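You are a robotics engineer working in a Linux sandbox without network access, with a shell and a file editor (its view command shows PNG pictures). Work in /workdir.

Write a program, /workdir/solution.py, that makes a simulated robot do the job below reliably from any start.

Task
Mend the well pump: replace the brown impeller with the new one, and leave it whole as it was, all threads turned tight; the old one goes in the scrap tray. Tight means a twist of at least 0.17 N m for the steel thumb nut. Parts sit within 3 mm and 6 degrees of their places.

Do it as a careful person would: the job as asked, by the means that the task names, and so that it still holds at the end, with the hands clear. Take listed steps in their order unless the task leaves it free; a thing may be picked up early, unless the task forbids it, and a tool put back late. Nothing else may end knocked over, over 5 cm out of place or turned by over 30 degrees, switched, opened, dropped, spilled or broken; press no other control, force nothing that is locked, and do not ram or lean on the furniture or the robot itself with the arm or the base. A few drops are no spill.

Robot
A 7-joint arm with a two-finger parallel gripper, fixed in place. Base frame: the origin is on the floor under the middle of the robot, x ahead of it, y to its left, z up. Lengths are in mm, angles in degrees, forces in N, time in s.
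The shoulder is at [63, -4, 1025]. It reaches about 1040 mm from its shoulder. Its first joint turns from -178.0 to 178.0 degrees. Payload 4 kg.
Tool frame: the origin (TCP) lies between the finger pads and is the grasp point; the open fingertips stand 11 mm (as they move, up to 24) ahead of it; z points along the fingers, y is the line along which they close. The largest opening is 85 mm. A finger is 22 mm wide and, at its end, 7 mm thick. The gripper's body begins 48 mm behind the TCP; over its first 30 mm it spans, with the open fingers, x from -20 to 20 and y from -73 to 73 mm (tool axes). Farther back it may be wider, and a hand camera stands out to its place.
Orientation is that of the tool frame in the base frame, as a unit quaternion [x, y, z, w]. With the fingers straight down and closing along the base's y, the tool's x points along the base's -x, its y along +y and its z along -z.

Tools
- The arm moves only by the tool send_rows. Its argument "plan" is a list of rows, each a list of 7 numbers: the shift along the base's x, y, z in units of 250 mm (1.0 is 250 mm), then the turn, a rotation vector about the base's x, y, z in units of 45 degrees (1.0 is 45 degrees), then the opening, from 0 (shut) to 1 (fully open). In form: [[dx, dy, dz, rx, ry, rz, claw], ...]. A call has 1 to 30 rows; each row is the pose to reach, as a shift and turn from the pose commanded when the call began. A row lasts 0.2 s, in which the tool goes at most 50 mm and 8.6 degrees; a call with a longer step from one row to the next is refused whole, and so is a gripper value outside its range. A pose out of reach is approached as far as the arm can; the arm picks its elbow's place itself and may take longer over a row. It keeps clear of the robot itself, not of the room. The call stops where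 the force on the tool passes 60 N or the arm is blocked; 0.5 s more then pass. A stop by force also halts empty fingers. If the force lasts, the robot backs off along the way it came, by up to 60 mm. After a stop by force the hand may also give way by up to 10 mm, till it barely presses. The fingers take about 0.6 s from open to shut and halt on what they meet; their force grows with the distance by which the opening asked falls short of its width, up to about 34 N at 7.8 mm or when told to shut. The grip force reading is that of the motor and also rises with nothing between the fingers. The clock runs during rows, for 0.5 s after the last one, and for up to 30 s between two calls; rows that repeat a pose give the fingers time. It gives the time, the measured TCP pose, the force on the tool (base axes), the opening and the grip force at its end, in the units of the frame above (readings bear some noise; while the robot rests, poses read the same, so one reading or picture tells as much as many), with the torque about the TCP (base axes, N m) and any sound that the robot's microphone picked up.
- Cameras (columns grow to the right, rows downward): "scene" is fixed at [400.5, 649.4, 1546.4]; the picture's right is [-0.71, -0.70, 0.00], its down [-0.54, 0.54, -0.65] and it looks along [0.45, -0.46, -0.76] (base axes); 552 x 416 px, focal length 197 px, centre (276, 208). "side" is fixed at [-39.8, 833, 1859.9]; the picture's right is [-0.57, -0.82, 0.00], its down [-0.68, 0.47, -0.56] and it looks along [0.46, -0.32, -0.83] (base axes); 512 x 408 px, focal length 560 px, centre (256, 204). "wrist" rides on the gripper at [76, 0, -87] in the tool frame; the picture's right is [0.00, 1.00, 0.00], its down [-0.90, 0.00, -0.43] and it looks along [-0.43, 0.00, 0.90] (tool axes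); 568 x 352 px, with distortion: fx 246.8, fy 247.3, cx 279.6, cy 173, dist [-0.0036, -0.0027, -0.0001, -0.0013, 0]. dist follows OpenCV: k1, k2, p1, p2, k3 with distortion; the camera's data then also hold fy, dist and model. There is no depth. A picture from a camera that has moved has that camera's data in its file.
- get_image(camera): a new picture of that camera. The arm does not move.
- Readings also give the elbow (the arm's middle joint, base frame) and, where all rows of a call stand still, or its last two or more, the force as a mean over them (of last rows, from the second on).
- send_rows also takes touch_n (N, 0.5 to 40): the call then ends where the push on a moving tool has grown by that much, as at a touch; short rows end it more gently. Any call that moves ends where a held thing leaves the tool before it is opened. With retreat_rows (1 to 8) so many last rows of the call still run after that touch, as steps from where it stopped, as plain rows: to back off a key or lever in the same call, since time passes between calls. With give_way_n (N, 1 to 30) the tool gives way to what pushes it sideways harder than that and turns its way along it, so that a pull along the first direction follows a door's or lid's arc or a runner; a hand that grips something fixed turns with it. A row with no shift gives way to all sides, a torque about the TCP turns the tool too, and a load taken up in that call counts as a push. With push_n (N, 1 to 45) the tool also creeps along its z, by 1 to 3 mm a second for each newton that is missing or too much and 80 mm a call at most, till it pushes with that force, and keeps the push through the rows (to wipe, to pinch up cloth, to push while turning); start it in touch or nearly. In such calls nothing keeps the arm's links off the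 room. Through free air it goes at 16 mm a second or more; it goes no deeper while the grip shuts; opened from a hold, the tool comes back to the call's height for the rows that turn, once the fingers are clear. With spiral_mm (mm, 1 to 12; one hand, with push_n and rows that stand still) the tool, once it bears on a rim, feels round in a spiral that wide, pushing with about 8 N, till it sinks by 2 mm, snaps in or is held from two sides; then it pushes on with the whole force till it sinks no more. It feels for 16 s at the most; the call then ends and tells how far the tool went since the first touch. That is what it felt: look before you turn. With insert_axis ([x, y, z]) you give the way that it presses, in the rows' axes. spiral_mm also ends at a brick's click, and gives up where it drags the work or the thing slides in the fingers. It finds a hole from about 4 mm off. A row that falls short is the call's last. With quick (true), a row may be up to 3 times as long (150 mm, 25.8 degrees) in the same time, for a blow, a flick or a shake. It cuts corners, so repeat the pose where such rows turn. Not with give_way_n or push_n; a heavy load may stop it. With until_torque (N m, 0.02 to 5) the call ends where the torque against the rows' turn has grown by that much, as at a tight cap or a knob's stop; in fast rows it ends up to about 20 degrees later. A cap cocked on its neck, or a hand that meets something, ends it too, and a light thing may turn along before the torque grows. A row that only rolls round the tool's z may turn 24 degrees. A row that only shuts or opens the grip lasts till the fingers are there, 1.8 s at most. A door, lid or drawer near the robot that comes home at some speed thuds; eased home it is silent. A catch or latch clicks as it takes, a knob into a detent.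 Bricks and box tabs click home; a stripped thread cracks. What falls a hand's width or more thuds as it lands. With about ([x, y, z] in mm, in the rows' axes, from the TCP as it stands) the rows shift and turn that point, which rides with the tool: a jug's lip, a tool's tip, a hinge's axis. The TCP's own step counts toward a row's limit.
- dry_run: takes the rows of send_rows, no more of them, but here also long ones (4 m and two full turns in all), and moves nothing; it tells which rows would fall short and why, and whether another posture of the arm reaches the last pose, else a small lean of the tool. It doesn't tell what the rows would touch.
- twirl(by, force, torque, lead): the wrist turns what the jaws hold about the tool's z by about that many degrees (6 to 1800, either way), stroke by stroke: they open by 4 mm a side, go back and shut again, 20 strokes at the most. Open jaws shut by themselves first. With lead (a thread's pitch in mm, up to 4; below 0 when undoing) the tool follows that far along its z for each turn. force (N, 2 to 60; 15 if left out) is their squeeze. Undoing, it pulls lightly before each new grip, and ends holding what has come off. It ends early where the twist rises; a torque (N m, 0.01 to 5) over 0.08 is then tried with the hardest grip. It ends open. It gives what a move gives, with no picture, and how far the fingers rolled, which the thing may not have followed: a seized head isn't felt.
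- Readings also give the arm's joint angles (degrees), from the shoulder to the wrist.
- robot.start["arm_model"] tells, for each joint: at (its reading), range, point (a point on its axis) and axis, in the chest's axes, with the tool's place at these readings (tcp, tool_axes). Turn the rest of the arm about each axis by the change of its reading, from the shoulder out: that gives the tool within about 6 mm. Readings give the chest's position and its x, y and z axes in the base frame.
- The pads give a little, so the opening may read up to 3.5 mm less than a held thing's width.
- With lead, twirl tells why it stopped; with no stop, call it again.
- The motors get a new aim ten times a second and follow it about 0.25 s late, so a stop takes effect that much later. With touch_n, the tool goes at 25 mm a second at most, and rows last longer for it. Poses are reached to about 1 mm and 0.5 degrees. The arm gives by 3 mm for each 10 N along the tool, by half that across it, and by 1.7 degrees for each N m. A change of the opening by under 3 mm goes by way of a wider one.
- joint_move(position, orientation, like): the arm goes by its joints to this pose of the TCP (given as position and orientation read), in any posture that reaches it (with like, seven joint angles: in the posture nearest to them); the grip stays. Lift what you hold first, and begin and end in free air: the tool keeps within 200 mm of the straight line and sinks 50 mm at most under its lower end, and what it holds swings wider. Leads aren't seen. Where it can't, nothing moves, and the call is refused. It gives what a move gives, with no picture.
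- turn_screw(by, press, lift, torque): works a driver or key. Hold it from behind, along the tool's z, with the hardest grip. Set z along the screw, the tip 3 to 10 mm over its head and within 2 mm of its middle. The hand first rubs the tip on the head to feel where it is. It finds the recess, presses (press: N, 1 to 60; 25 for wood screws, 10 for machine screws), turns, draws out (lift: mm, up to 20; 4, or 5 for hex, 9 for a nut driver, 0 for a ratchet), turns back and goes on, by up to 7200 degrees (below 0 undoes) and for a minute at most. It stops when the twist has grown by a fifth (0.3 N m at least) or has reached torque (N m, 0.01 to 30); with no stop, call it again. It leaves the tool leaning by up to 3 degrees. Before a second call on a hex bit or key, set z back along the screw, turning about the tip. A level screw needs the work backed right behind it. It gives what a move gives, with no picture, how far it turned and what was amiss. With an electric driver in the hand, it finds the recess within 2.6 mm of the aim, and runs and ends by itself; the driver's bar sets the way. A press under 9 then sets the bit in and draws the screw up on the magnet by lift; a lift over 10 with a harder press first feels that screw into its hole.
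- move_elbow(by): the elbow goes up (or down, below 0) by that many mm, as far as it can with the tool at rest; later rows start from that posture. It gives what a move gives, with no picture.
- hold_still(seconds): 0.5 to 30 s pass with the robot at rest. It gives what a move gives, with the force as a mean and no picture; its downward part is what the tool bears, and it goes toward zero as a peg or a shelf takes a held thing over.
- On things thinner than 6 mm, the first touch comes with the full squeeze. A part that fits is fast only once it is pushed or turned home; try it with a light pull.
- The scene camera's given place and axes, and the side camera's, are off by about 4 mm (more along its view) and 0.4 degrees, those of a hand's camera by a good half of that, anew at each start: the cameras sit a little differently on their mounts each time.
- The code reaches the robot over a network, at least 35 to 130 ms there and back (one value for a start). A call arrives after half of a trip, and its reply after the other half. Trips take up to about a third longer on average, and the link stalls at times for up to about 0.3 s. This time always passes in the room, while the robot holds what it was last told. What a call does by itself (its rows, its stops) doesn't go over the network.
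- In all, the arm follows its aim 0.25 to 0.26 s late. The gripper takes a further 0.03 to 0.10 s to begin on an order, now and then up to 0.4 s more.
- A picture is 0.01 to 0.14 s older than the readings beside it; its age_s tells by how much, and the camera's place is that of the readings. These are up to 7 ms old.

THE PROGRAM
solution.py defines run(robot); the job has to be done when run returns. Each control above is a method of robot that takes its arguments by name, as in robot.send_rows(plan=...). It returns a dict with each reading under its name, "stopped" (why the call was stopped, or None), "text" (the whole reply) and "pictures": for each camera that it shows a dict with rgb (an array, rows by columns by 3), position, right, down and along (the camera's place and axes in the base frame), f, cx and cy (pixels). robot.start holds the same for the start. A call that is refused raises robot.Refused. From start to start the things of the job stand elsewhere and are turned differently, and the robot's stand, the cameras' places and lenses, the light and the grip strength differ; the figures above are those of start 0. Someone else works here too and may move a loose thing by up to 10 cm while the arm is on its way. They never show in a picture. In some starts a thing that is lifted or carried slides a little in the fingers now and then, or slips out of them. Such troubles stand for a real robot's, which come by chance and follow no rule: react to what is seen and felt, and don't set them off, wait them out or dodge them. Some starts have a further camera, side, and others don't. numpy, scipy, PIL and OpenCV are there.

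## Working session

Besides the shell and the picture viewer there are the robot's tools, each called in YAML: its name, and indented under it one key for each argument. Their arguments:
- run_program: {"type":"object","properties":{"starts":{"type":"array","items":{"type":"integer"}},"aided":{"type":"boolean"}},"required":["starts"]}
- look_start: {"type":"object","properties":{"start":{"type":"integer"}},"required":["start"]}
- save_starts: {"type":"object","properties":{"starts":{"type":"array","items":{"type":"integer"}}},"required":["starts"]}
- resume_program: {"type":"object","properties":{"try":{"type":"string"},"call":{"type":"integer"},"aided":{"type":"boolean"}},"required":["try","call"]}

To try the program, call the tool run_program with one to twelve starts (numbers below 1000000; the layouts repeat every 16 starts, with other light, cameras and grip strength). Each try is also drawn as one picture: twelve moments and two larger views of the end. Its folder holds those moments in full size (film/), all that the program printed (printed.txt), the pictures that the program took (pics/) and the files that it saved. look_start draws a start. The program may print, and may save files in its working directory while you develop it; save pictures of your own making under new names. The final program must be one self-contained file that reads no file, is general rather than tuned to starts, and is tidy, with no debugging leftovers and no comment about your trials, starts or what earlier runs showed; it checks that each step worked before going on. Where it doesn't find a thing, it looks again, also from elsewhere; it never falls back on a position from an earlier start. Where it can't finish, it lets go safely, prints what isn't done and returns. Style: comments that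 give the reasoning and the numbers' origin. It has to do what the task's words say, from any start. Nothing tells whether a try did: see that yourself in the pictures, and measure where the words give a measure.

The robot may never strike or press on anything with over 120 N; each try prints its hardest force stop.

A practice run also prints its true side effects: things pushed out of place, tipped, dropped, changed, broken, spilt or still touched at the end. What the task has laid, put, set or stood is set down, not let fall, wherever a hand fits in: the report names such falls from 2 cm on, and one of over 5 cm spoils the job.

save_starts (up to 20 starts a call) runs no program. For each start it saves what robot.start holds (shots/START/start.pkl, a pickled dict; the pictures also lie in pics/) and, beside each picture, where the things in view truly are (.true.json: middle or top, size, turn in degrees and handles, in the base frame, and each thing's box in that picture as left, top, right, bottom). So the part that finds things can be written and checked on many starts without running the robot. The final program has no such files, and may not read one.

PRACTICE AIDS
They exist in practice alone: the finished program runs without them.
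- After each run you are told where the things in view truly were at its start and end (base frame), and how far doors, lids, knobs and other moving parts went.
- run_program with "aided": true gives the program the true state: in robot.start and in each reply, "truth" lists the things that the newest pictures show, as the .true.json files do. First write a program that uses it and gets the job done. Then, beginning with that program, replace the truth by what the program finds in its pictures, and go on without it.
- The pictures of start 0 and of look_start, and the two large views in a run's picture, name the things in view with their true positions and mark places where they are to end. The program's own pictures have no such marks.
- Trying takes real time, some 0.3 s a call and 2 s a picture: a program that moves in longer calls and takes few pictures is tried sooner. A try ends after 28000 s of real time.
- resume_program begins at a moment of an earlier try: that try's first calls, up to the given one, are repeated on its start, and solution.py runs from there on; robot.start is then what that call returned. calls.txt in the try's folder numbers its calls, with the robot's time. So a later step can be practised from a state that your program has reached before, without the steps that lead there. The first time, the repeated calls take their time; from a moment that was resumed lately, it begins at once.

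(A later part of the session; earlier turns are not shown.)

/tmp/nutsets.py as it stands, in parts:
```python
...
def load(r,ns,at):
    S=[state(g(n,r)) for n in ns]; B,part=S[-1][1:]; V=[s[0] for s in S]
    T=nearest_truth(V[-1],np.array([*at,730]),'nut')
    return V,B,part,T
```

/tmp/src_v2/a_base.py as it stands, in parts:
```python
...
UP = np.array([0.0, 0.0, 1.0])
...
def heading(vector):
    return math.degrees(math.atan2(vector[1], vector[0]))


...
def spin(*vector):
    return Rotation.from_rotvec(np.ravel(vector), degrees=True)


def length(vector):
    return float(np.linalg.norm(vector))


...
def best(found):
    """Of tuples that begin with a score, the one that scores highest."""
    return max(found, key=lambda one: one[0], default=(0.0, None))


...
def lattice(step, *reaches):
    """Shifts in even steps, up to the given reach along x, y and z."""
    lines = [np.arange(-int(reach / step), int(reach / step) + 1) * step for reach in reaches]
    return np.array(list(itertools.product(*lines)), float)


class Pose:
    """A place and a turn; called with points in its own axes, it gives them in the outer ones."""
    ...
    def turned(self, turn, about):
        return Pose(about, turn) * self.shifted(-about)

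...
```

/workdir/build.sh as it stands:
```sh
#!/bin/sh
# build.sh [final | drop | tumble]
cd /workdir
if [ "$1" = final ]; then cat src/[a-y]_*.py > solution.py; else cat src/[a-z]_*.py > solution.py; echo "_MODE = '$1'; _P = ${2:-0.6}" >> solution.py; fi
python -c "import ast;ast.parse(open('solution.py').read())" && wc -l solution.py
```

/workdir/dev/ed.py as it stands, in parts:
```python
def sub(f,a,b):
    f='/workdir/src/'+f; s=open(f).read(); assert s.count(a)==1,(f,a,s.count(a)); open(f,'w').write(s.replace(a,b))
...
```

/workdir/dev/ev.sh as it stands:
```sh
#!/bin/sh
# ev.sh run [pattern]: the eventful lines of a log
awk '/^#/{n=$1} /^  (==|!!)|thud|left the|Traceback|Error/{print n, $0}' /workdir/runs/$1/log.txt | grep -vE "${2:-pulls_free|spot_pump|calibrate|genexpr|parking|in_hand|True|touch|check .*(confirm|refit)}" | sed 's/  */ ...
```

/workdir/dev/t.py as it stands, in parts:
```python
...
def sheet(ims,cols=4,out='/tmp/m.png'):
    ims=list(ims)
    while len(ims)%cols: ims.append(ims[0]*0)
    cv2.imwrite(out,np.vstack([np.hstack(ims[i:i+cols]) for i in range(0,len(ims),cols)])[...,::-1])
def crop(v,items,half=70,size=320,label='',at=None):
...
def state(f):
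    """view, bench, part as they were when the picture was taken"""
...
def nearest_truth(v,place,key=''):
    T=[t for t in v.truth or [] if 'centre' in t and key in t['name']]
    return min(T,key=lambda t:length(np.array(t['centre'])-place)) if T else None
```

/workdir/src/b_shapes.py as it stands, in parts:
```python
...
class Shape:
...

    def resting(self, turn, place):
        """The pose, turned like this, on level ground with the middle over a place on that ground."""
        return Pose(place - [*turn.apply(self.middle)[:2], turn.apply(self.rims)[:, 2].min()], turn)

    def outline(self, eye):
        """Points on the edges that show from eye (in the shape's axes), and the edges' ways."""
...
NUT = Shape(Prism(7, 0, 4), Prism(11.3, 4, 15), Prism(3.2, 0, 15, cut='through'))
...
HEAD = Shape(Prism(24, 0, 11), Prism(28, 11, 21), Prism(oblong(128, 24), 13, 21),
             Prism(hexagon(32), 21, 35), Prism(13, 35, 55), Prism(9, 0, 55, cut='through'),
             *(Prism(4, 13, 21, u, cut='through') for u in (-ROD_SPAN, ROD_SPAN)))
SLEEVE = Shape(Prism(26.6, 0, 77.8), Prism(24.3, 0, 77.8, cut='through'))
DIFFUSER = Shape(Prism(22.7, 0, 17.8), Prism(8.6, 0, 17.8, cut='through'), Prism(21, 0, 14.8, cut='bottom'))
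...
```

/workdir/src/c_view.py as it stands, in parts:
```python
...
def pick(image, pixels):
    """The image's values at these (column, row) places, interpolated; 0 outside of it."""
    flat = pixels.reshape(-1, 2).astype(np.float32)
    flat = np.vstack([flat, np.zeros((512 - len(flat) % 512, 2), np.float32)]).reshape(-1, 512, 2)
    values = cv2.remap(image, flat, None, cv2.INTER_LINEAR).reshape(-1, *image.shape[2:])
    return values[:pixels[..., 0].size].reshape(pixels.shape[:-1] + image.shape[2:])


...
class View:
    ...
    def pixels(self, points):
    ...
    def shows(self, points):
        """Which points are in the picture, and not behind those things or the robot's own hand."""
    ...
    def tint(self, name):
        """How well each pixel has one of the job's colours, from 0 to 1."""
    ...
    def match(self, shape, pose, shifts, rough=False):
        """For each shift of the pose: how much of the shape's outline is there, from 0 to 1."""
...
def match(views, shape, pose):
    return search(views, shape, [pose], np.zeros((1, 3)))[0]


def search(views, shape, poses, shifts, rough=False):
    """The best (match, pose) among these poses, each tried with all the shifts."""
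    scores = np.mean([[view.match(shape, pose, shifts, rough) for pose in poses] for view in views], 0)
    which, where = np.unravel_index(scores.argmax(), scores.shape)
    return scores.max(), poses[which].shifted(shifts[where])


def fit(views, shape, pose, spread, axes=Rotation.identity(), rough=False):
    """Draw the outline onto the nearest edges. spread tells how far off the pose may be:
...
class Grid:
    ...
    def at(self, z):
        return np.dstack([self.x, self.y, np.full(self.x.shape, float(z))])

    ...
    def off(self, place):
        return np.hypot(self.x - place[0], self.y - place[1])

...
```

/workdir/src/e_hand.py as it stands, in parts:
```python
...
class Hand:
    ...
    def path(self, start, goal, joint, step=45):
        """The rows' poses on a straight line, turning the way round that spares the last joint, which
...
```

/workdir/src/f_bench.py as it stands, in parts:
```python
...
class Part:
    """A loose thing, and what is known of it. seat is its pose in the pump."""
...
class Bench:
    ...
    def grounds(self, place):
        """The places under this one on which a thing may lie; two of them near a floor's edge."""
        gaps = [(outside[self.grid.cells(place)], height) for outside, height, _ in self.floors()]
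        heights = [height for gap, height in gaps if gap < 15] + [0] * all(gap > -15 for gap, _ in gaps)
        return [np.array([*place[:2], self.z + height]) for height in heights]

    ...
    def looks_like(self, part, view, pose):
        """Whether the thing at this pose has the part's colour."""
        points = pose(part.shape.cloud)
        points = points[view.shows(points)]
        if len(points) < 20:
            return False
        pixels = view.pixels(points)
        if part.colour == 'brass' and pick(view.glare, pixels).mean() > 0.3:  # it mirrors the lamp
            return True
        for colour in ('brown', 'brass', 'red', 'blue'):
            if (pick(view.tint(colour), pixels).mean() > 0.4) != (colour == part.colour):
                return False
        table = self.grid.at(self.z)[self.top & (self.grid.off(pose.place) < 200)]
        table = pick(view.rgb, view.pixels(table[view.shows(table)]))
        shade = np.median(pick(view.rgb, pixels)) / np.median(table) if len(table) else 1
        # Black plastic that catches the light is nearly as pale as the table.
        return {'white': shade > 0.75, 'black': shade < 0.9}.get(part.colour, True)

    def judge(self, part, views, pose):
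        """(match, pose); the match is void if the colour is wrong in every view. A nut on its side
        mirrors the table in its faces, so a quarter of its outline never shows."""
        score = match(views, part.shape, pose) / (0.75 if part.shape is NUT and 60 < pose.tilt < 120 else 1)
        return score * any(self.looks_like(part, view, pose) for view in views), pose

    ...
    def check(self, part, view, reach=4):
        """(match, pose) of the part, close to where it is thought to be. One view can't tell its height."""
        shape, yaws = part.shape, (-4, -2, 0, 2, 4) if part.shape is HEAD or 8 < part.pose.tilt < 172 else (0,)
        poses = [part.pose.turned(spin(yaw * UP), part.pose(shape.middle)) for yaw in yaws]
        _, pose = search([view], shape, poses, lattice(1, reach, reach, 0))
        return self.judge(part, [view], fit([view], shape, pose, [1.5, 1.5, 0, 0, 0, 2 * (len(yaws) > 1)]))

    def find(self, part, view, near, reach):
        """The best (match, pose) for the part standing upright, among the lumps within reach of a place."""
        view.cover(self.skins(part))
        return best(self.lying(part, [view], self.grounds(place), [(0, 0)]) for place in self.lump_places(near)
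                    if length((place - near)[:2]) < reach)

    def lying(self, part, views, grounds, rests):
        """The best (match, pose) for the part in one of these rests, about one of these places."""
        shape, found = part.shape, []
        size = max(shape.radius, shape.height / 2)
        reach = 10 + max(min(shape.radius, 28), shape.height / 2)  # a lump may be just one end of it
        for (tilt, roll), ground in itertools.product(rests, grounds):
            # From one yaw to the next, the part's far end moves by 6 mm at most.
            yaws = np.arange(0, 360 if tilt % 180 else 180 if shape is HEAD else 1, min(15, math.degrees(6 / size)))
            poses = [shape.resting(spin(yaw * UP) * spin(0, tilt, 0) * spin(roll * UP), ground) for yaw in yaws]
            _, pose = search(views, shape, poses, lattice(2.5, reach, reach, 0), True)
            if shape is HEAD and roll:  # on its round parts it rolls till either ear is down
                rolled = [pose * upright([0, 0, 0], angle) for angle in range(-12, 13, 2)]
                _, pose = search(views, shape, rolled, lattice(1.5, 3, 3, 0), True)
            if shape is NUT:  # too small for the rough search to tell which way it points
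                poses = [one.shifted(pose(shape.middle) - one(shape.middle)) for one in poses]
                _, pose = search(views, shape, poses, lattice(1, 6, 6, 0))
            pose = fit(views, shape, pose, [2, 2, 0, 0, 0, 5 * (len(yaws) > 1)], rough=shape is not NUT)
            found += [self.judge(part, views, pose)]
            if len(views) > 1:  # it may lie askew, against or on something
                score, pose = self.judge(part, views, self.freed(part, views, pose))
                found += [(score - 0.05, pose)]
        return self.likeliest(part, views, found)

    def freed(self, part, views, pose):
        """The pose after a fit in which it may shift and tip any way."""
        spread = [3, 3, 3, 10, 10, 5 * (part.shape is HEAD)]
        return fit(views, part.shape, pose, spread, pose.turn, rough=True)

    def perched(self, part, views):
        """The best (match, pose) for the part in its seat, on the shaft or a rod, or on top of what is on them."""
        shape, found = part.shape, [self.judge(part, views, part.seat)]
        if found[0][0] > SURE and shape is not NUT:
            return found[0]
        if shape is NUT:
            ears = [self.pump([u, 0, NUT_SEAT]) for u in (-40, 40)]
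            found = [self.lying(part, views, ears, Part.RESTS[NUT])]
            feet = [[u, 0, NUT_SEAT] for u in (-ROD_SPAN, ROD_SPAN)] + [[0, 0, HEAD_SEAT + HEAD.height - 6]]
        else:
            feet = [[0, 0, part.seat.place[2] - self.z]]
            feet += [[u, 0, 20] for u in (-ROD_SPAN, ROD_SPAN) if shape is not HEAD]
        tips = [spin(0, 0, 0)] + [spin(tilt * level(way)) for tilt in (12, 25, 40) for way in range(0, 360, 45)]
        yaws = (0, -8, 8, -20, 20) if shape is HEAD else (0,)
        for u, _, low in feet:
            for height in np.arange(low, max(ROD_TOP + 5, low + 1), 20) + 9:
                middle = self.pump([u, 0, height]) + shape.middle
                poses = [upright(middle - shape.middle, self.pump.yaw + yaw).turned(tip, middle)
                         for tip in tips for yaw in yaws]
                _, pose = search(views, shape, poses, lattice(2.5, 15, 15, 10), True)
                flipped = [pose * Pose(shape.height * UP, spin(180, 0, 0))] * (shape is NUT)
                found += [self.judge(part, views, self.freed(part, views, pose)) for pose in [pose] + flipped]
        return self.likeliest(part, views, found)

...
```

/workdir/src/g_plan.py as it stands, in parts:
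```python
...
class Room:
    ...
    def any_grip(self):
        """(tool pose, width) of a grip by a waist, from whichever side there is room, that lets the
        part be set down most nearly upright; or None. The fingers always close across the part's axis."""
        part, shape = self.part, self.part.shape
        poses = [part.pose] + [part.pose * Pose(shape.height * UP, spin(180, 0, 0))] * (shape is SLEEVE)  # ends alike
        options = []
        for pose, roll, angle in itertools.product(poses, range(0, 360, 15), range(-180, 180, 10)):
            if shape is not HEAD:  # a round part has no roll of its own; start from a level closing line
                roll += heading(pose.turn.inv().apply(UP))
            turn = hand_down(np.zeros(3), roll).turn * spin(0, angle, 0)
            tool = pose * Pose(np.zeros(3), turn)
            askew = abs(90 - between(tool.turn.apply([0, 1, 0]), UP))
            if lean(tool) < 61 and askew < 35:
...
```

```bash
cd /workdir && ls runs/029_start4002/*.pkl | sed -n 30,75p | xargs -n1 basename | tr '\n' ' '; cat > /tmp/a.py <<'E'
exec(open('/workdir/dev/t.py').read())
fs=sorted(glob.glob('/workdir/runs/029_start4002/0[3-7]*diffuser.pkl'))
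ims=[]
for f in fs:
    v,B,p=state(f)
    pose=p.pose or (p.held and B.hand.pose*p.held)
    if not pose: continue
    t=nearest_truth(v,pose(p.shape.middle),'diffuser')
    print(f[-35:], f'{pose.tilt:.0f}', t and (t['name'],t['centre'],t['tilt']))
    ims.append(crop(v,[(p.shape,pose)],half=45,size=256,label=f[-26:-4][:3]+os.path.basename(f)[:3]) if False else crop(v,[(p.shape,pose)],half=55,size=256,label=f.split('/')[-1][:14]))
sheet(ims[:20],5)
E
python /tmp/a.py
```

```text
029_take_sleeve.pkl 030_check_hold_sleeve.pkl 031_take_diffuser.pkl 032_vantages_diffuser.pkl 033_close_views_diffuser.pkl 034_close_views_diffuser.pkl 035_close_views_diffuser.pkl 036_confirm_diffuser.pkl 037_confirm_diffuser.pkl 038_check_hold_diffuser.pkl 039_vantages_diffuser.pkl 040_close_views_diffuser.pkl 041_close_views_diffuser.pkl 042_close_views_diffuser.pkl 043_confirm_diffuser.pkl 044_confirm_diffuser.pkl 045_check_hold_diffuser.pkl 046_close_views_diffuser.pkl 047_close_views_diffuser.pkl 048_close_views_diffuser.pkl 049_vantages_diffuser.pkl 050_close_views_diffuser.pkl 051_close_views_diffuser.pkl 052_close_views_diffuser.pkl 053_confirm_diffuser.pkl 054_confirm_diffuser.pkl 055_check_hold_diffuser.pkl 056_confirm_diffuser.pkl 057_confirm_diffuser.pkl 058_check_hold_diffuser.pkl 059_confirm_diffuser.pkl 060_confirm_diffuser.pkl 061_check_hold_diffuser.pkl 062_take_impeller.pkl 063_check_hold_impeller.pkl 064_confirm_impeller.pkl 065_confirm_newimpeller.pkl 066_confirm_newimpeller.pkl 067_check_hold_newimpeller.pkl 068_confirm_newimpeller.pkl 069_confirm_newimpeller.pkl 070_check_hold_newimpeller.pkl 071_refit_newimpeller.pkl 072_confirm_diffuser.pkl 073_confirm_diffuser.pkl 074_check_hold_diffuser.pkl 029_start4002/031_take_diffuser.pkl 0 ('black diffuser', [406.0, 392.0, 821.0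], 0)
_start4002/036_confirm_diffuser.pkl 180 ('black diffuser', [516.0, 189.0, 729.0], 180)
_start4002/037_confirm_diffuser.pkl 180 ('black diffuser', [516.0, 189.0, 729.0], 180)
art4002/038_check_hold_diffuser.pkl 150 ('black diffuser', [555.0, 206.0, 903.0], 151)
_start4002/043_confirm_diffuser.pkl 90 ('black diffuser', [600.0, 105.0, 743.0], 90)
_start4002/044_confirm_diffuser.pkl 90 ('black diffuser', [600.0, 105.0, 743.0], 90)
art4002/045_check_hold_diffuser.pkl 130 ('black diffuser', [560.0, 212.0, 913.0], 130)
_start4002/053_confirm_diffuser.pkl 90 ('black diffuser', [479.0, 454.0, 743.0], 90)
_start4002/054_confirm_diffuser.pkl 90 ('black diffuser', [479.0, 454.0, 743.0], 90)
art4002/055_check_hold_diffuser.pkl 60 ('black diffuser', [513.0, 190.0, 910.0], 121)
_start4002/056_confirm_diffuser.pkl 0 ('black diffuser', [587.0, 93.0, 729.0], 180)
_start4002/057_confirm_diffuser.pkl 0 ('black diffuser', [587.0, 93.0, 729.0], 180)
art4002/058_check_hold_diffuser.pkl 30 ('black diffuser', [350.0, 289.0, 914.0], 150)
_start4002/059_confirm_diffuser.pkl 0 ('black diffuser', [490.0, 464.0, 729.0], 180)
_start4002/060_confirm_diffuser.pkl 0 ('black diffuser', [490.0, 464.0, 729.0], 180)
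art4002/061_check_hold_diffuser.pkl 0 ('black diffuser', [490.0, 260.0, 893.0], 180)
_start4002/072_confirm_diffuser.pkl 0 None
_start4002/073_confirm_diffuser.pkl 0 None
art4002/074_check_hold_diffuser.pkl 0 ('black diffuser', [406.0, 392.0, 872.0], 180)
art4002/075_check_hold_diffuser.pkl 0 ('black diffuser', [406.0, 393.0, 870.0], 180)
art4002/076_check_hold_diffuser.pkl 0 ('black diffuser', [406.0, 393.0, 871.0], 180)
art4002/077_check_hold_diffuser.pkl 0 ('black diffuser', [274.0, 453.0, 894.0], 180)
_start4002/078_confirm_diffuser.pkl 0 None
_start4002/079_confirm_diffuser.pkl 0 None
```

View /tmp/m.png

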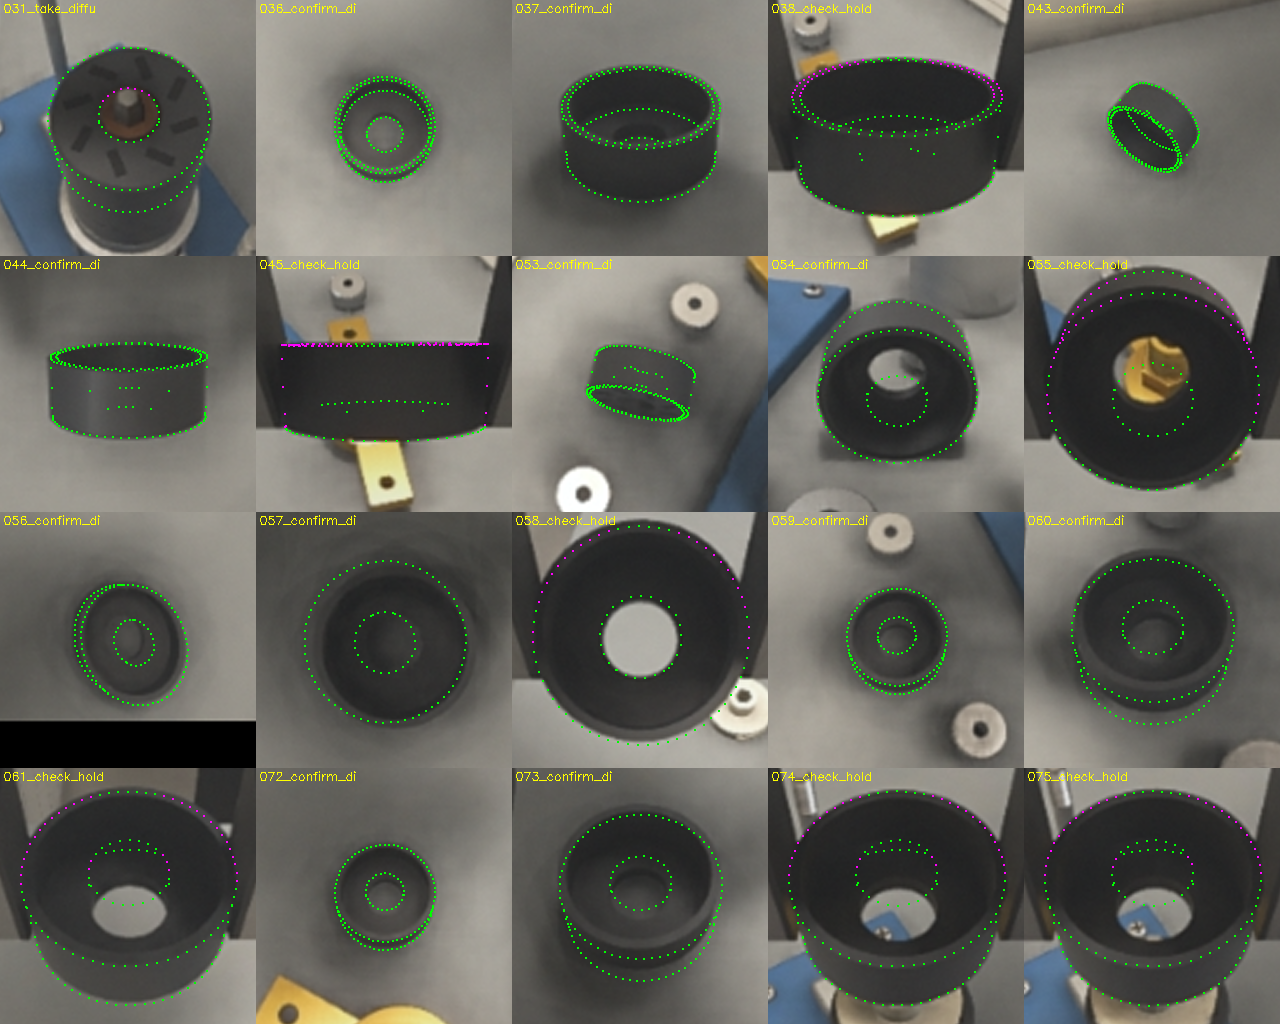

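```bash
cd /workdir && cat > /tmp/a.py <<'E'
exec(open('/workdir/dev/t.py').read())
from multiprocessing import Pool
def one(f):
    try: v,B,p=state(f)
    except Exception as e: return None
    if p is None or not p.pose: return None
    s0,p0=B.check(p,v)
    t=nearest_truth(v,p0(p.shape.middle),'diffuser')
    keep=p.pose
    p.pose=p.pose*Pose(p.shape.height*UP,spin(180,0,0))
    s1,p1=B.check(p,v)
    n0=v.shows(v.outline(p.shape,p0)[0]).sum(); n1=v.shows(v.outline(p.shape,p1)[0]).sum()
    return f[14:], keep.tilt, t and t['tilt'], s0,s1,n0,n1
fs=sorted(glob.glob('/workdir/runs/02[2-9]*/*confirm_diffuser.pkl'))
print(len(fs))
with Pool(8) as P: R=[r for r in P.map(one,fs) if r]
pickle.dump(R,open('/tmp/R.pkl','wb'))
for r in R:
    if r[3]>0 and (r[4]>r[3]-0.12 or (r[2] is not None and abs(r[1]-r[2])>30)): print(r[0],f'{r[1]:.0f}',r[2],f'{r[3]:.2f} {r[4]:.2f}',r[5],r[6], f'{(r[3]-.3)*r[5]:.0f} {(r[4]-.3)*r[6]:.0f}')
E
nproc; time python /tmp/a.py | cut -c1-110 | head -90
```

```text
2
143
029_start4002/036_confirm_diffuser.pkl 180 180 0.66 0.59 233 131 85 38
029_start4002/037_confirm_diffuser.pkl 180 180 0.66 0.58 202 139 72 38
029_start4002/043_confirm_diffuser.pkl 90 90 0.73 0.67 199 134 85 49
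029_start4002/053_confirm_diffuser.pkl 90 90 0.51 0.49 183 139 38 27
029_start4002/054_confirm_diffuser.pkl 90 90 0.62 0.60 131 216 41 66
029_start4002/056_confirm_diffuser.pkl 0 180 0.54 0.58 129 234 30 65
029_start4002/057_confirm_diffuser.pkl 0 180 0.39 0.49 94 218 9 41
029_start4002/059_confirm_diffuser.pkl 0 180 0.51 0.58 130 232 27 65
029_start4002/060_confirm_diffuser.pkl 0 180 0.47 0.55 131 218 22 55
029_start4002/072_confirm_diffuser.pkl 0 None 0.52 0.56 130 233 28 61
029_start4002/073_confirm_diffuser.pkl 0 None 0.46 0.51 131 220 22 47
029_start4002/078_confirm_diffuser.pkl 0 None 0.62 0.69 130 232 42 90
029_start4002/079_confirm_diffuser.pkl 0 None 0.57 0.66 130 219 35 78
029_start4002/084_confirm_diffuser.pkl 0 180 0.63 0.69 130 232 43 91
029_start4002/085_confirm_diffuser.pkl 0 180 0.58 0.67 131 220 37 81
029_start4002/090_confirm_diffuser.pkl 0 None 0.63 0.69 130 232 43 90
029_start4002/091_confirm_diffuser.pkl 0 None 0.58 0.66 130 218 36 79
029_start4002/096_confirm_diffuser.pkl 0 180 0.62 0.68 130 233 42 90
029_start4002/097_confirm_diffuser.pkl 0 180 0.58 0.67 130 219 36 81
029_start4002/102_confirm_diffuser.pkl 0 None 0.63 0.69 130 232 42 90
029_start4002/103_confirm_diffuser.pkl 0 None 0.57 0.66 130 218 35 79
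029_start4002/108_confirm_diffuser.pkl 0 180 0.62 0.68 130 232 42 88
029_start4002/109_confirm_diffuser.pkl 0 180 0.58 0.68 131 220 37 83
029_start4002/114_confirm_diffuser.pkl 0 None 0.62 0.69 130 232 41 90
029_start4002/115_confirm_diffuser.pkl 0 None 0.58 0.67 130 219 36 81
029_start4002/120_confirm_diffuser.pkl 0 None 0.63 0.69 130 232 42 90
029_start4002/121_confirm_diffuser.pkl 0 None 0.57 0.67 130 219 35 81
029_start4002/126_confirm_diffuser.pkl 0 180 0.61 0.68 130 232 40 89
029_start4002/127_confirm_diffuser.pkl 0 180 0.58 0.67 130 218 36 80
real	0m11.131s
user	0m21.597s
sys	0m0.344s
```

```bash
cd /workdir && cat > /tmp/b.py <<'E'
import pickle,numpy as np
R=pickle.load(open('/tmp/R.pkl','rb'))
R=[r for r in R if '029_start4002' not in r[0] and r[3]>0]
print(len(R))
d=[((r[3]-.3)*r[5],(r[4]-.3)*r[6],r) for r in R]
d.sort(key=lambda x:x[0]-x[1])
for a,b,r in d[:14]: print(r[0],f'{r[1]:.0f}',r[2],f'{r[3]:.2f} {r[4]:.2f}',r[5],r[6],f'{a:.0f} {b:.0f}')
print(np.percentile([r[3]-r[4] for r in R],[0,5,50,100]))
E
python /tmp/b.py
```

```text
112
026_start3009/027_confirm_diffuser.pkl 0 0 0.66 0.51 141 216 50 46
022_start46/027_confirm_diffuser.pkl 0 0 0.70 0.49 131 233 52 44
026_start3002/049_confirm_diffuser.pkl 0 0 0.78 0.53 131 233 62 54
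025_start2002/027_confirm_diffuser.pkl 0 0 0.69 0.48 131 233 51 43
026_start3009/026_confirm_diffuser.pkl 0 0 0.71 0.49 130 233 54 45
022_start45/027_confirm_diffuser.pkl 0 0 0.77 0.53 131 233 61 53
029_start4015/043_confirm_diffuser.pkl 0 None 0.77 0.52 131 234 62 53
028_start11/032_confirm_diffuser.pkl 0 0 0.70 0.49 131 233 53 44
025_start2005/049_confirm_diffuser.pkl 0 0 0.65 0.45 130 233 45 36
029_start4007/036_confirm_diffuser.pkl 0 0 0.67 0.47 130 233 49 39
022_start27/029_confirm_diffuser.pkl 0 0 0.70 0.49 131 232 53 43
026_start3001/027_confirm_diffuser.pkl 0 0 0.71 0.48 131 233 53 43
029_start4014/033_confirm_diffuser.pkl 0 0 0.72 0.49 130 232 54 43
026_start3006/043_confirm_diffuser.pkl 0 0 0.66 0.46 131 233 47 37
[0.14505341 0.20296704 0.24598754 0.30657168]
```

```bash
cd /workdir && sh dev/ev.sh 029_start4013 'pulls_free|spot_pump|calibrate|genexpr|parking|touch' 170 | grep -i -E 'new imp|INJECT' | head -60
```

```text
#150 == INJECT sleeve pump-rel [ -0.11 -1.02 230]
#206 == INJECT impeller pump-rel [-228.86 -39.44 226]
#245 == check (new impeller) -> (0.70, P([448.56 539.72 720. ] yaw 0.0 tilt 0.0)) confirm
#248 == check (new impeller) -> (0.66, P([448.89 539.79 720. ] yaw 0.0 tilt 0.0)) confirm
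#253 == grip (new impeller) -> True 
#254 == in_hand (new impeller) -> P([-0.71 -0. 34] yaw 73.9 tilt 180.0) was P([-0.71 0. 34] yaw 89.9 tilt 180.0) 
#259 == check (new impeller) -> (0.73, P([450.08 539.46 720. ] yaw 16.0 tilt 0.3)) confirm
#262 == check (new impeller) -> (0.72, P([449.89 539.58 720. ] yaw 16.0 tilt 0.3)) confirm
#267 == grip (new impeller) -> True 
#268 == INJECT new impeller pump-rel [ -6.3 7.09 197]
#271 !! lower_onto (new impeller) Lost()
#271 !! refit (new impeller) Lost()
#280 == perched (new impeller) -> (0.00, None) [13s] 
#292 == lying (new impeller) -> (0.72, P([472.52 550.02 738. ] yaw 180.0 tilt 180.0)) 
#292 == SEEK new impeller pump-rel [-37.58 85.04 9. ] tilt 180 ('err', ([-0.52, -0.02, 0. ]), 'true tilt', 180)
#295 == check (new impeller) -> (0.75, P([472.49 549.78 738. ] yaw 180.0 tilt 180.0)) confirm
#295 == any_grip (new impeller) -> (P([469.66 551.42 746] yaw 150.0 tilt 150.0), 38) [7s] 
#302 == check (new impeller) -> (0.71, P([472.57 550. 738. ] yaw 180.0 tilt 180.0)) confirm
#307 == grip (new impeller) -> True 
#312 == in_hand (new impeller) -> P([1.34 0. 9] yaw -33.7 tilt 30.0) was P([1.34 0. 9] yaw -33.7 tilt 30.0) 
#336 == lying (new impeller) -> (0.55, P([637.59 611.74 739. ] yaw 90.0 tilt 90.0)) 
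#336 == SEEK new impeller pump-rel [127.47 155.56 19. ] tilt 90 ('err', ([-0.49, 0.26, -1. ]), 'true tilt', 90)
#336 == set_down (new impeller) -> True [4s] 
#340 == check (new impeller) -> (0.50, P([637.61 611.59 739. ] yaw 90.0 tilt 90.0)) confirm
#340 == any_grip (new impeller) -> (P([637.63 610.06 745] yaw -89.5 tilt 140.0), 38) 
#347 == check (new impeller) -> (0.00, P([637.18 610.19 739. ] yaw 90.0 tilt 90.0)) confirm
#362 == lying (new impeller) -> (0.56, P([637.68 612.07 739. ] yaw 90.0 tilt 90.0)) 
#362 == SEEK new impeller pump-rel [127.57 155.89 19. ] tilt 90 ('err', ([-0.59, -0.07, -1. ]), 'true tilt', 90)
#366 == check (new impeller) -> (0.53, P([637.57 611.77 739. ] yaw 90.0 tilt 90.0)) confirm
#366 == any_grip (new impeller) -> (P([637.56 610.24 745] yaw 89.8 tilt 140.0), 38) 
#373 == check (new impeller) -> (0.53, P([637.66 611.58 739. ] yaw 90.0 tilt 90.0)) confirm
#378 == grip (new impeller) -> True 
#382 == in_hand (new impeller) -> P([-3.58 -0. 6] yaw -176.6 tilt 50.1) was P([-3.58 0. 6] yaw -179.8 tilt 50.1) 
#403 == lying (new impeller) -> (0.48, P([454.79 571.33 739. ] yaw 9.5 tilt 90.0)) 
#408 == SEEK new impeller pump-rel [-46.41 107.81 19. ] tilt 90 ('err', ([-0.67, 0.23, -1. ]), 'true tilt', 90)
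#408 == set_down (new impeller) -> True [6s] 
#410 == check (new impeller) -> (0.52, P([455.13 570.66 739. ] yaw 4.8 tilt 90.0)) confirm
#410 == any_grip (new impeller) -> (P([459.07 571.34 747] yaw 9.9 tilt 180.0), 38) 
#413 == check (new impeller) -> (0.50, P([455.09 571.3 739. ] yaw 14.0 tilt 90.0)) confirm
#418 == grip (new impeller) -> True 
#421 == in_hand (new impeller) -> P([-3.83 0. 9] yaw 90.4 tilt 89.9) was P([-3.83 0. 9] yaw -130.0 tilt 89.9) 
#440 == lying (new impeller) -> (0.49, P([529.86 289.93 739. ] yaw 132.5 tilt 90.0)) 
#449 == lying (new impeller) -> (0.35, P([285.52 639.38 739. ] yaw -116.6 tilt 90.0)) 
#449 == SEEK new impeller pump-rel [ 12.81 -169.03 19. ] tilt 90 ('err', ([-0.23, -0.01, -1. ]), 'true tilt', 90)
#449 == set_down (new impeller) -> True [8s] 
#451 == check (new impeller) -> (0.52, P([529.54 289.78 739. ] yaw 126.9 tilt 90.0)) confirm
#451 == any_grip (new impeller) -> (P([517.77 300.99 752] yaw 136.4 tilt 160.0), 38) [4s] 
#457 == check (new impeller) -> (0.00, P([529.54 290.21 739. ] yaw 138.4 tilt 90.0)) confirm
#472 == lying (new impeller) -> (0.48, P([529.67 289.64 739. ] yaw 120.3 tilt 90.0)) 
#475 == SEEK new impeller pump-rel [ 12.72 -169.2 19. ] tilt 90 ('err', ([-0.14, 0.17, -1. ]), 'true tilt', 90)
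#477 == check (new impeller) -> (0.40, P([528.38 291.04 739. ] yaw 138.4 tilt 90.0)) confirm
#477 == any_grip (new impeller) -> (P([515.81 302.89 755] yaw 136.7 tilt 160.0), 38) [5s] 
#483 == check (new impeller) -> (0.00, P([529.19 290.47 739. ] yaw 141.3 tilt 90.0)) confirm
#498 == lying (new impeller) -> (0.49, P([529.53 289.76 739. ] yaw 146.3 tilt 90.0)) 
#507 == lying (new impeller) -> (0.31, P([288.86 639.71 742] yaw 103.3 tilt 91.7)) 
#507 == SEEK new impeller pump-rel [ 12.6 -169.07 19. ] tilt 90 ('err', ([-0.02, 0.03, -1. ]), 'true tilt', 90)
#509 == check (new impeller) -> (0.52, P([529.26 289.73 739. ] yaw 126.9 tilt 90.0)) confirm
#509 == any_grip (new impeller) -> (P([517.44 300.89 752] yaw 136.7 tilt 160.0), 38) [4s] 
#515 == check (new impeller) -> (0.00, P([529.44 290.14 739. ] yaw 112.6 tilt 90.0)) confirm
#531 == lying (new impeller) -> (0.49, P([529.77 289.81 739. ] yaw 126.9 tilt 90.0)) [2s] 
```

```bash
cd /workdir && cat > /tmp/a.py <<'E'
exec(open('/workdir/dev/t.py').read())
fs=sorted(glob.glob('/workdir/runs/029_start4013/*confirm_newimpeller.pkl'))
ims=[]
for f in fs[6:21]:
    v,B,p=state(f)
    s,pose=B.check(p,v)
    t=nearest_truth(v,pose(p.shape.middle),'impeller')
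    points = pose(p.shape.cloud); points=points[v.shows(points)]; px=v.pixels(points)
    table = B.grid.at(B.z)[B.top & (B.grid.off(pose.place) < 200)]
    table = pick(v.rgb, v.pixels(table[v.shows(table)]))
    print(f.split('/')[-1][:3], f'{s:.2f} {match([v],p.shape,pose):.2f} {pose.tilt:.0f} {heading(pose.axis):.0f}', t and (t['centre'],t['tilt']), 'shade %.2f'%(np.median(pick(v.rgb,px))/np.median(table)), 'q75 %.2f'%(np.quantile(pick(v.rgb,px),.75)/np.median(table)), {c:round(float(pick(v.tint(c),px).mean()),2) for c in ('brown','brass','red','blue')})
    ims.append(crop(v,[(p.shape,pose)],half=55,size=256,label=f.split('/')[-1][:14]))
sheet(ims[:15],5)
E
python /tmp/a.py
```

```text
049 0.50 0.50 90 91 ([637.0, 621.0, 738.0], 90) shade 1.08 q75 1.19 {'brown': 0.0, 'brass': 0.0, 'red': 0.0, 'blue': 0.0}
050 0.00 0.56 90 89 ([637.0, 621.0, 738.0], 90) shade 0.66 q75 0.69 {'brown': 0.0, 'brass': 0.0, 'red': 0.0, 'blue': 0.0}
055 0.53 0.53 90 90 ([637.0, 621.0, 738.0], 90) shade 0.92 q75 1.10 {'brown': 0.0, 'brass': 0.0, 'red': 0.0, 'blue': 0.0}
056 0.53 0.53 90 91 ([637.0, 621.0, 738.0], 90) shade 0.93 q75 1.21 {'brown': 0.0, 'brass': 0.0, 'red': 0.0, 'blue': 0.0}
064 0.52 0.52 90 10 ([463.0, 573.0, 738.0], 90) shade 0.83 q75 1.09 {'brown': 0.0, 'brass': 0.0, 'red': 0.0, 'blue': 0.0}
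065 0.50 0.50 90 10 ([463.0, 573.0, 738.0], 90) shade 0.75 q75 0.85 {'brown': 0.0, 'brass': 0.0, 'red': 0.0, 'blue': 0.0}
074 0.52 0.52 90 136 ([523.0, 296.0, 738.0], 90) shade 0.96 q75 1.24 {'brown': 0.0, 'brass': 0.0, 'red': 0.0, 'blue': 0.0}
075 0.00 0.66 90 137 ([523.0, 296.0, 738.0], 90) shade 0.67 q75 0.82 {'brown': 0.0, 'brass': 0.0, 'red': 0.0, 'blue': 0.0}
081 0.40 0.40 90 137 ([523.0, 296.0, 738.0], 90) shade 1.04 q75 1.23 {'brown': 0.0, 'brass': 0.0, 'red': 0.0, 'blue': 0.0}
082 0.00 0.64 90 137 ([523.0, 296.0, 738.0], 90) shade 0.67 q75 0.85 {'brown': 0.0, 'brass': 0.0, 'red': 0.0, 'blue': 0.0}
090 0.52 0.52 90 137 ([523.0, 296.0, 738.0], 90) shade 0.93 q75 1.20 {'brown': 0.0, 'brass': 0.0, 'red': 0.0, 'blue': 0.0}
091 0.00 0.64 90 137 ([523.0, 296.0, 738.0], 90) shade 0.67 q75 0.85 {'brown': 0.0, 'brass': 0.0, 'red': 0.0, 'blue': 0.0}
097 0.41 0.41 90 138 ([523.0, 296.0, 738.0], 90) shade 1.02 q75 1.22 {'brown': 0.0, 'brass': 0.0, 'red': 0.0, 'blue': 0.0}
098 0.00 0.66 90 137 ([523.0, 296.0, 738.0], 90) shade 0.68 q75 0.86 {'brown': 0.0, 'brass': 0.0, 'red': 0.0, 'blue': 0.0}
106 0.52 0.52 90 136 ([523.0, 296.0, 738.0], 90) shade 0.95 q75 1.20 {'brown': 0.0, 'brass': 0.0, 'red': 0.0, 'blue': 0.0}
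```

View /tmp/m.png

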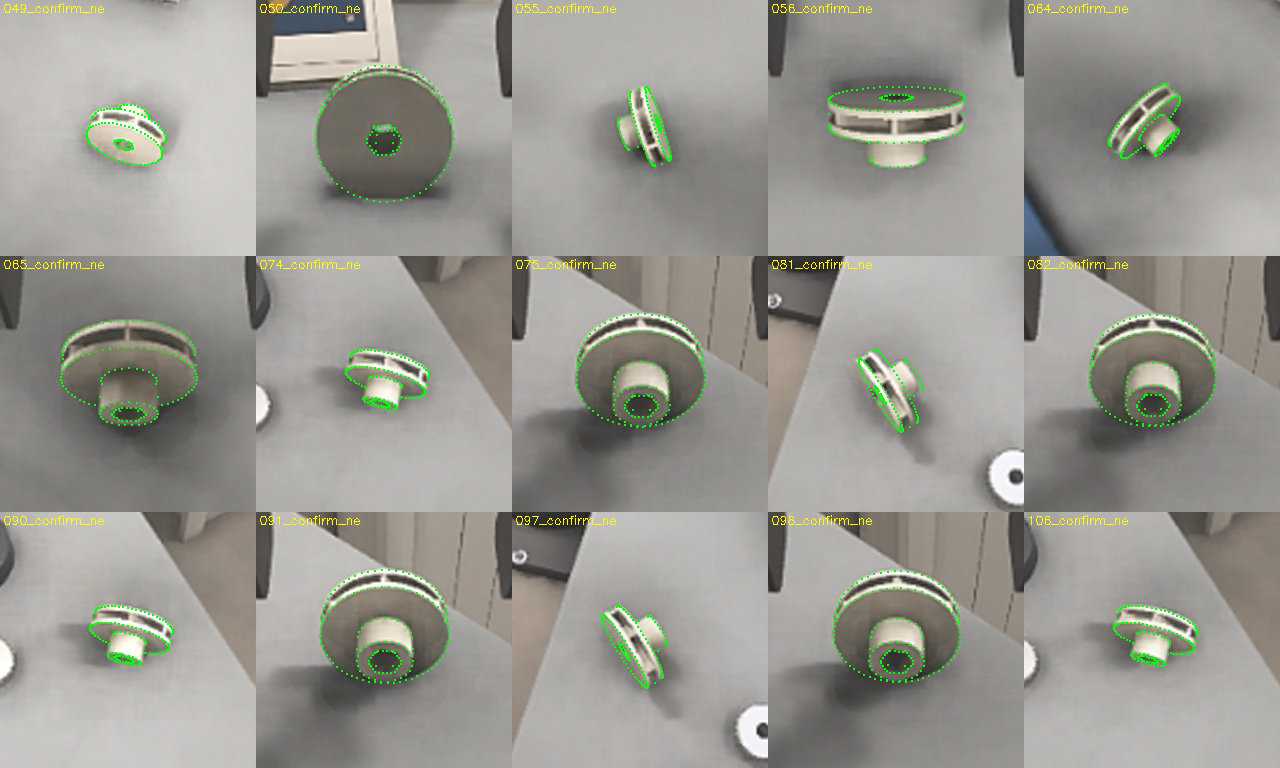

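```bash
cd /workdir && cp -r src /tmp/src_before && cat > /tmp/e.py <<'E'
exec(open('/workdir/dev/ed.py').read())
sub('b_shapes.py','''    def resting(self, turn, place):''','''    def flipped(self, pose):
        """The pose in which it takes up the same room end for end."""
        return pose * Pose(self.height * UP, spin(180, 0, 0))

    def resting(self, turn, place):''')
sub('g_plan.py','''[part.pose] + [part.pose * Pose(shape.height * UP, spin(180, 0, 0))] * (shape is SLEEVE)  # ends alike''','''[part.pose] + [shape.flipped(part.pose)] * (shape is SLEEVE)  # whose ends are alike''')
sub('f_bench.py','''                flipped = [pose * Pose(shape.height * UP, spin(180, 0, 0))] * (shape is NUT)
                found += [self.judge(part, views, self.freed(part, views, pose)) for pose in [pose] + flipped]
''','''                for pose in [pose] + [shape.flipped(pose)] * (shape in (NUT, DIFFUSER)):
                    found += [self.judge(part, views, self.freed(part, views, pose))]
''')
sub('f_bench.py','''        # Black plastic that catches the light is nearly as pale as the table.
        return {'white': shade > 0.75, 'black': shade < 0.9}.get(part.colour, True)
''','''        # Black plastic that catches the light is nearly as pale as the table; a white face that
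        # stands on edge, out of the light, is two thirds as pale.
        return {'white': shade > (0.5 if 25 < pose.tilt < 155 else 0.75), 'black': shade < 0.9}.get(part.colour, True)
''')
sub('f_bench.py','''        """(match, pose) of the part, close to where it is thought to be. One view can't tell its height."""
        shape, yaws = part.shape, (-4, -2, 0, 2, 4) if part.shape is HEAD or 8 < part.pose.tilt < 172 else (0,)
        poses = [part.pose.turned(spin(yaw * UP), part.pose(shape.middle)) for yaw in yaws]
        _, pose = search([view], shape, poses, lattice(1, reach, reach, 0))
        return self.judge(part, [view], fit([view], shape, pose, [1.5, 1.5, 0, 0, 0, 2 * (len(yaws) > 1)]))
''','''        """(match, pose) of the part, close to where it is thought to be. One view can't tell its height."""
        shape, yaws = part.shape, (-4, -2, 0, 2, 4) if part.shape is HEAD or 8 < part.pose.tilt < 172 else (0,)

        def near(pose):
            poses = [pose.turned(spin(yaw * UP), pose(shape.middle)) for yaw in yaws]
            _, pose = search([view], shape, poses, lattice(1, reach, reach, 0))
            return self.judge(part, [view], fit([view], shape, pose, [1.5, 1.5, 0, 0, 0, 2 * (len(yaws) > 1)]))

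        found = near(part.pose)
        # A diffuser's rim is the same either way up. Its hole and its hollow add 0.05 to 0.3 to the right match.
        if shape is DIFFUSER and part.pose is not part.seat:
            score, pose = near(shape.flipped(part.pose))
            found = best([found, (score - 0.02, pose)])
        return found
''')
sub('f_bench.py','''            pose = fit(views, shape, pose, [2, 2, 0, 0, 0, 5 * (len(yaws) > 1)], rough=shape is not NUT)
            found += [self.judge(part, views, pose)]
            if len(views) > 1:  # it may lie askew, against or on something
                score, pose = self.judge(part, views, self.freed(part, views, pose))
                found += [(score - 0.05, pose)]
''','''            for pose in [pose] + [shape.flipped(pose)] * (shape is DIFFUSER and tilt == 90):
                pose = fit(views, shape, pose, [2, 2, 0, 0, 0, 5 * (len(yaws) > 1)], rough=shape is not NUT)
                found += [self.judge(part, views, pose)]
                if len(views) > 1:  # it may lie askew, against or on something
                    score, pose = self.judge(part, views, self.freed(part, views, pose))
                    found += [(score - 0.05, pose)]
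''')
E
python /tmp/e.py; grep -n "def best" -A4 src/a_base.py
cat > /tmp/a.py <<'E'
exec(open('/workdir/dev/t.py').read())
import os
# all sets of three close views of a diffuser
for d in sorted(glob.glob('/workdir/runs/0[12]*')):
    fs=sorted(glob.glob(d+'/*close_views_diffuser.pkl'))
    for i in range(0,len(fs)-2,3):
        try: S=[state(f) for f in fs[i:i+3]]
        except Exception as e: continue
        v,B,p=S[-1]; views=[s[0] for s in S]
        T=[t for t in v.truth or [] if 'diffuser' in t['name'] and 'centre' in t and t['centre'][2]<760 and length((np.array(t['centre'])-v.tool.place)[:2])<60]
        if not T: continue
        t=T[0]
        s,pose=B.lying(p,views,B.grounds(np.array(t['centre'],float)),Part.RESTS[p.shape])
        print(fs[i][14:], t['tilt'], f'{s:.2f}', pose and f'{pose.tilt:.0f} dir {heading(pose.axis):.0f}', t.get('turn'))
E
python /tmp/a.py
```

```text
52:def best(found):
53-    """Of tuples that begin with a score, the one that scores highest."""
54-    return max(found, key=lambda one: one[0], default=(0.0, None))
55-
56-
018_start2/025_close_views_diffuser.pkl 180 0.61 180 dir 0 None
018_start2/032_close_views_diffuser.pkl 180 0.62 180 dir 0 None
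018_start2/039_close_views_diffuser.pkl 90 0.57 90 dir -45 None
018_start2/046_close_views_diffuser.pkl 0 0.67 0 dir 0 None
018_start7/050_close_views_diffuser.pkl 180 0.66 180 dir 0 None
018_start7/064_close_views_diffuser.pkl 90 0.61 90 dir 55 None
018_start7/071_close_views_diffuser.pkl 0 0.68 0 dir 0 None
026_start3001/033_close_views_diffuser.pkl 15 0.66 16 dir -136 None
026_start3009/023_close_views_diffuser.pkl 0 0.70 0 dir 0 None
028_start11/034_close_views_diffuser.pkl 0 0.76 0 dir 0 None
028_start3007/038_close_views_diffuser.pkl 0 0.71 0 dir 0 None
028_start7/034_close_views_diffuser.pkl 0 0.73 0 dir 0 None
029_start4002/033_close_views_diffuser.pkl 180 0.65 180 dir 0 None
029_start4002/050_close_views_diffuser.pkl 90 0.61 90 dir 152 None
029_start4014/030_close_views_diffuser.pkl 0 0.74 0 dir 0 None
```

```bash
cd /workdir && awk 'length>120' src/[a-h]_*.py; ./build.sh drop 0.25
```

```text
2078 solution.py
```

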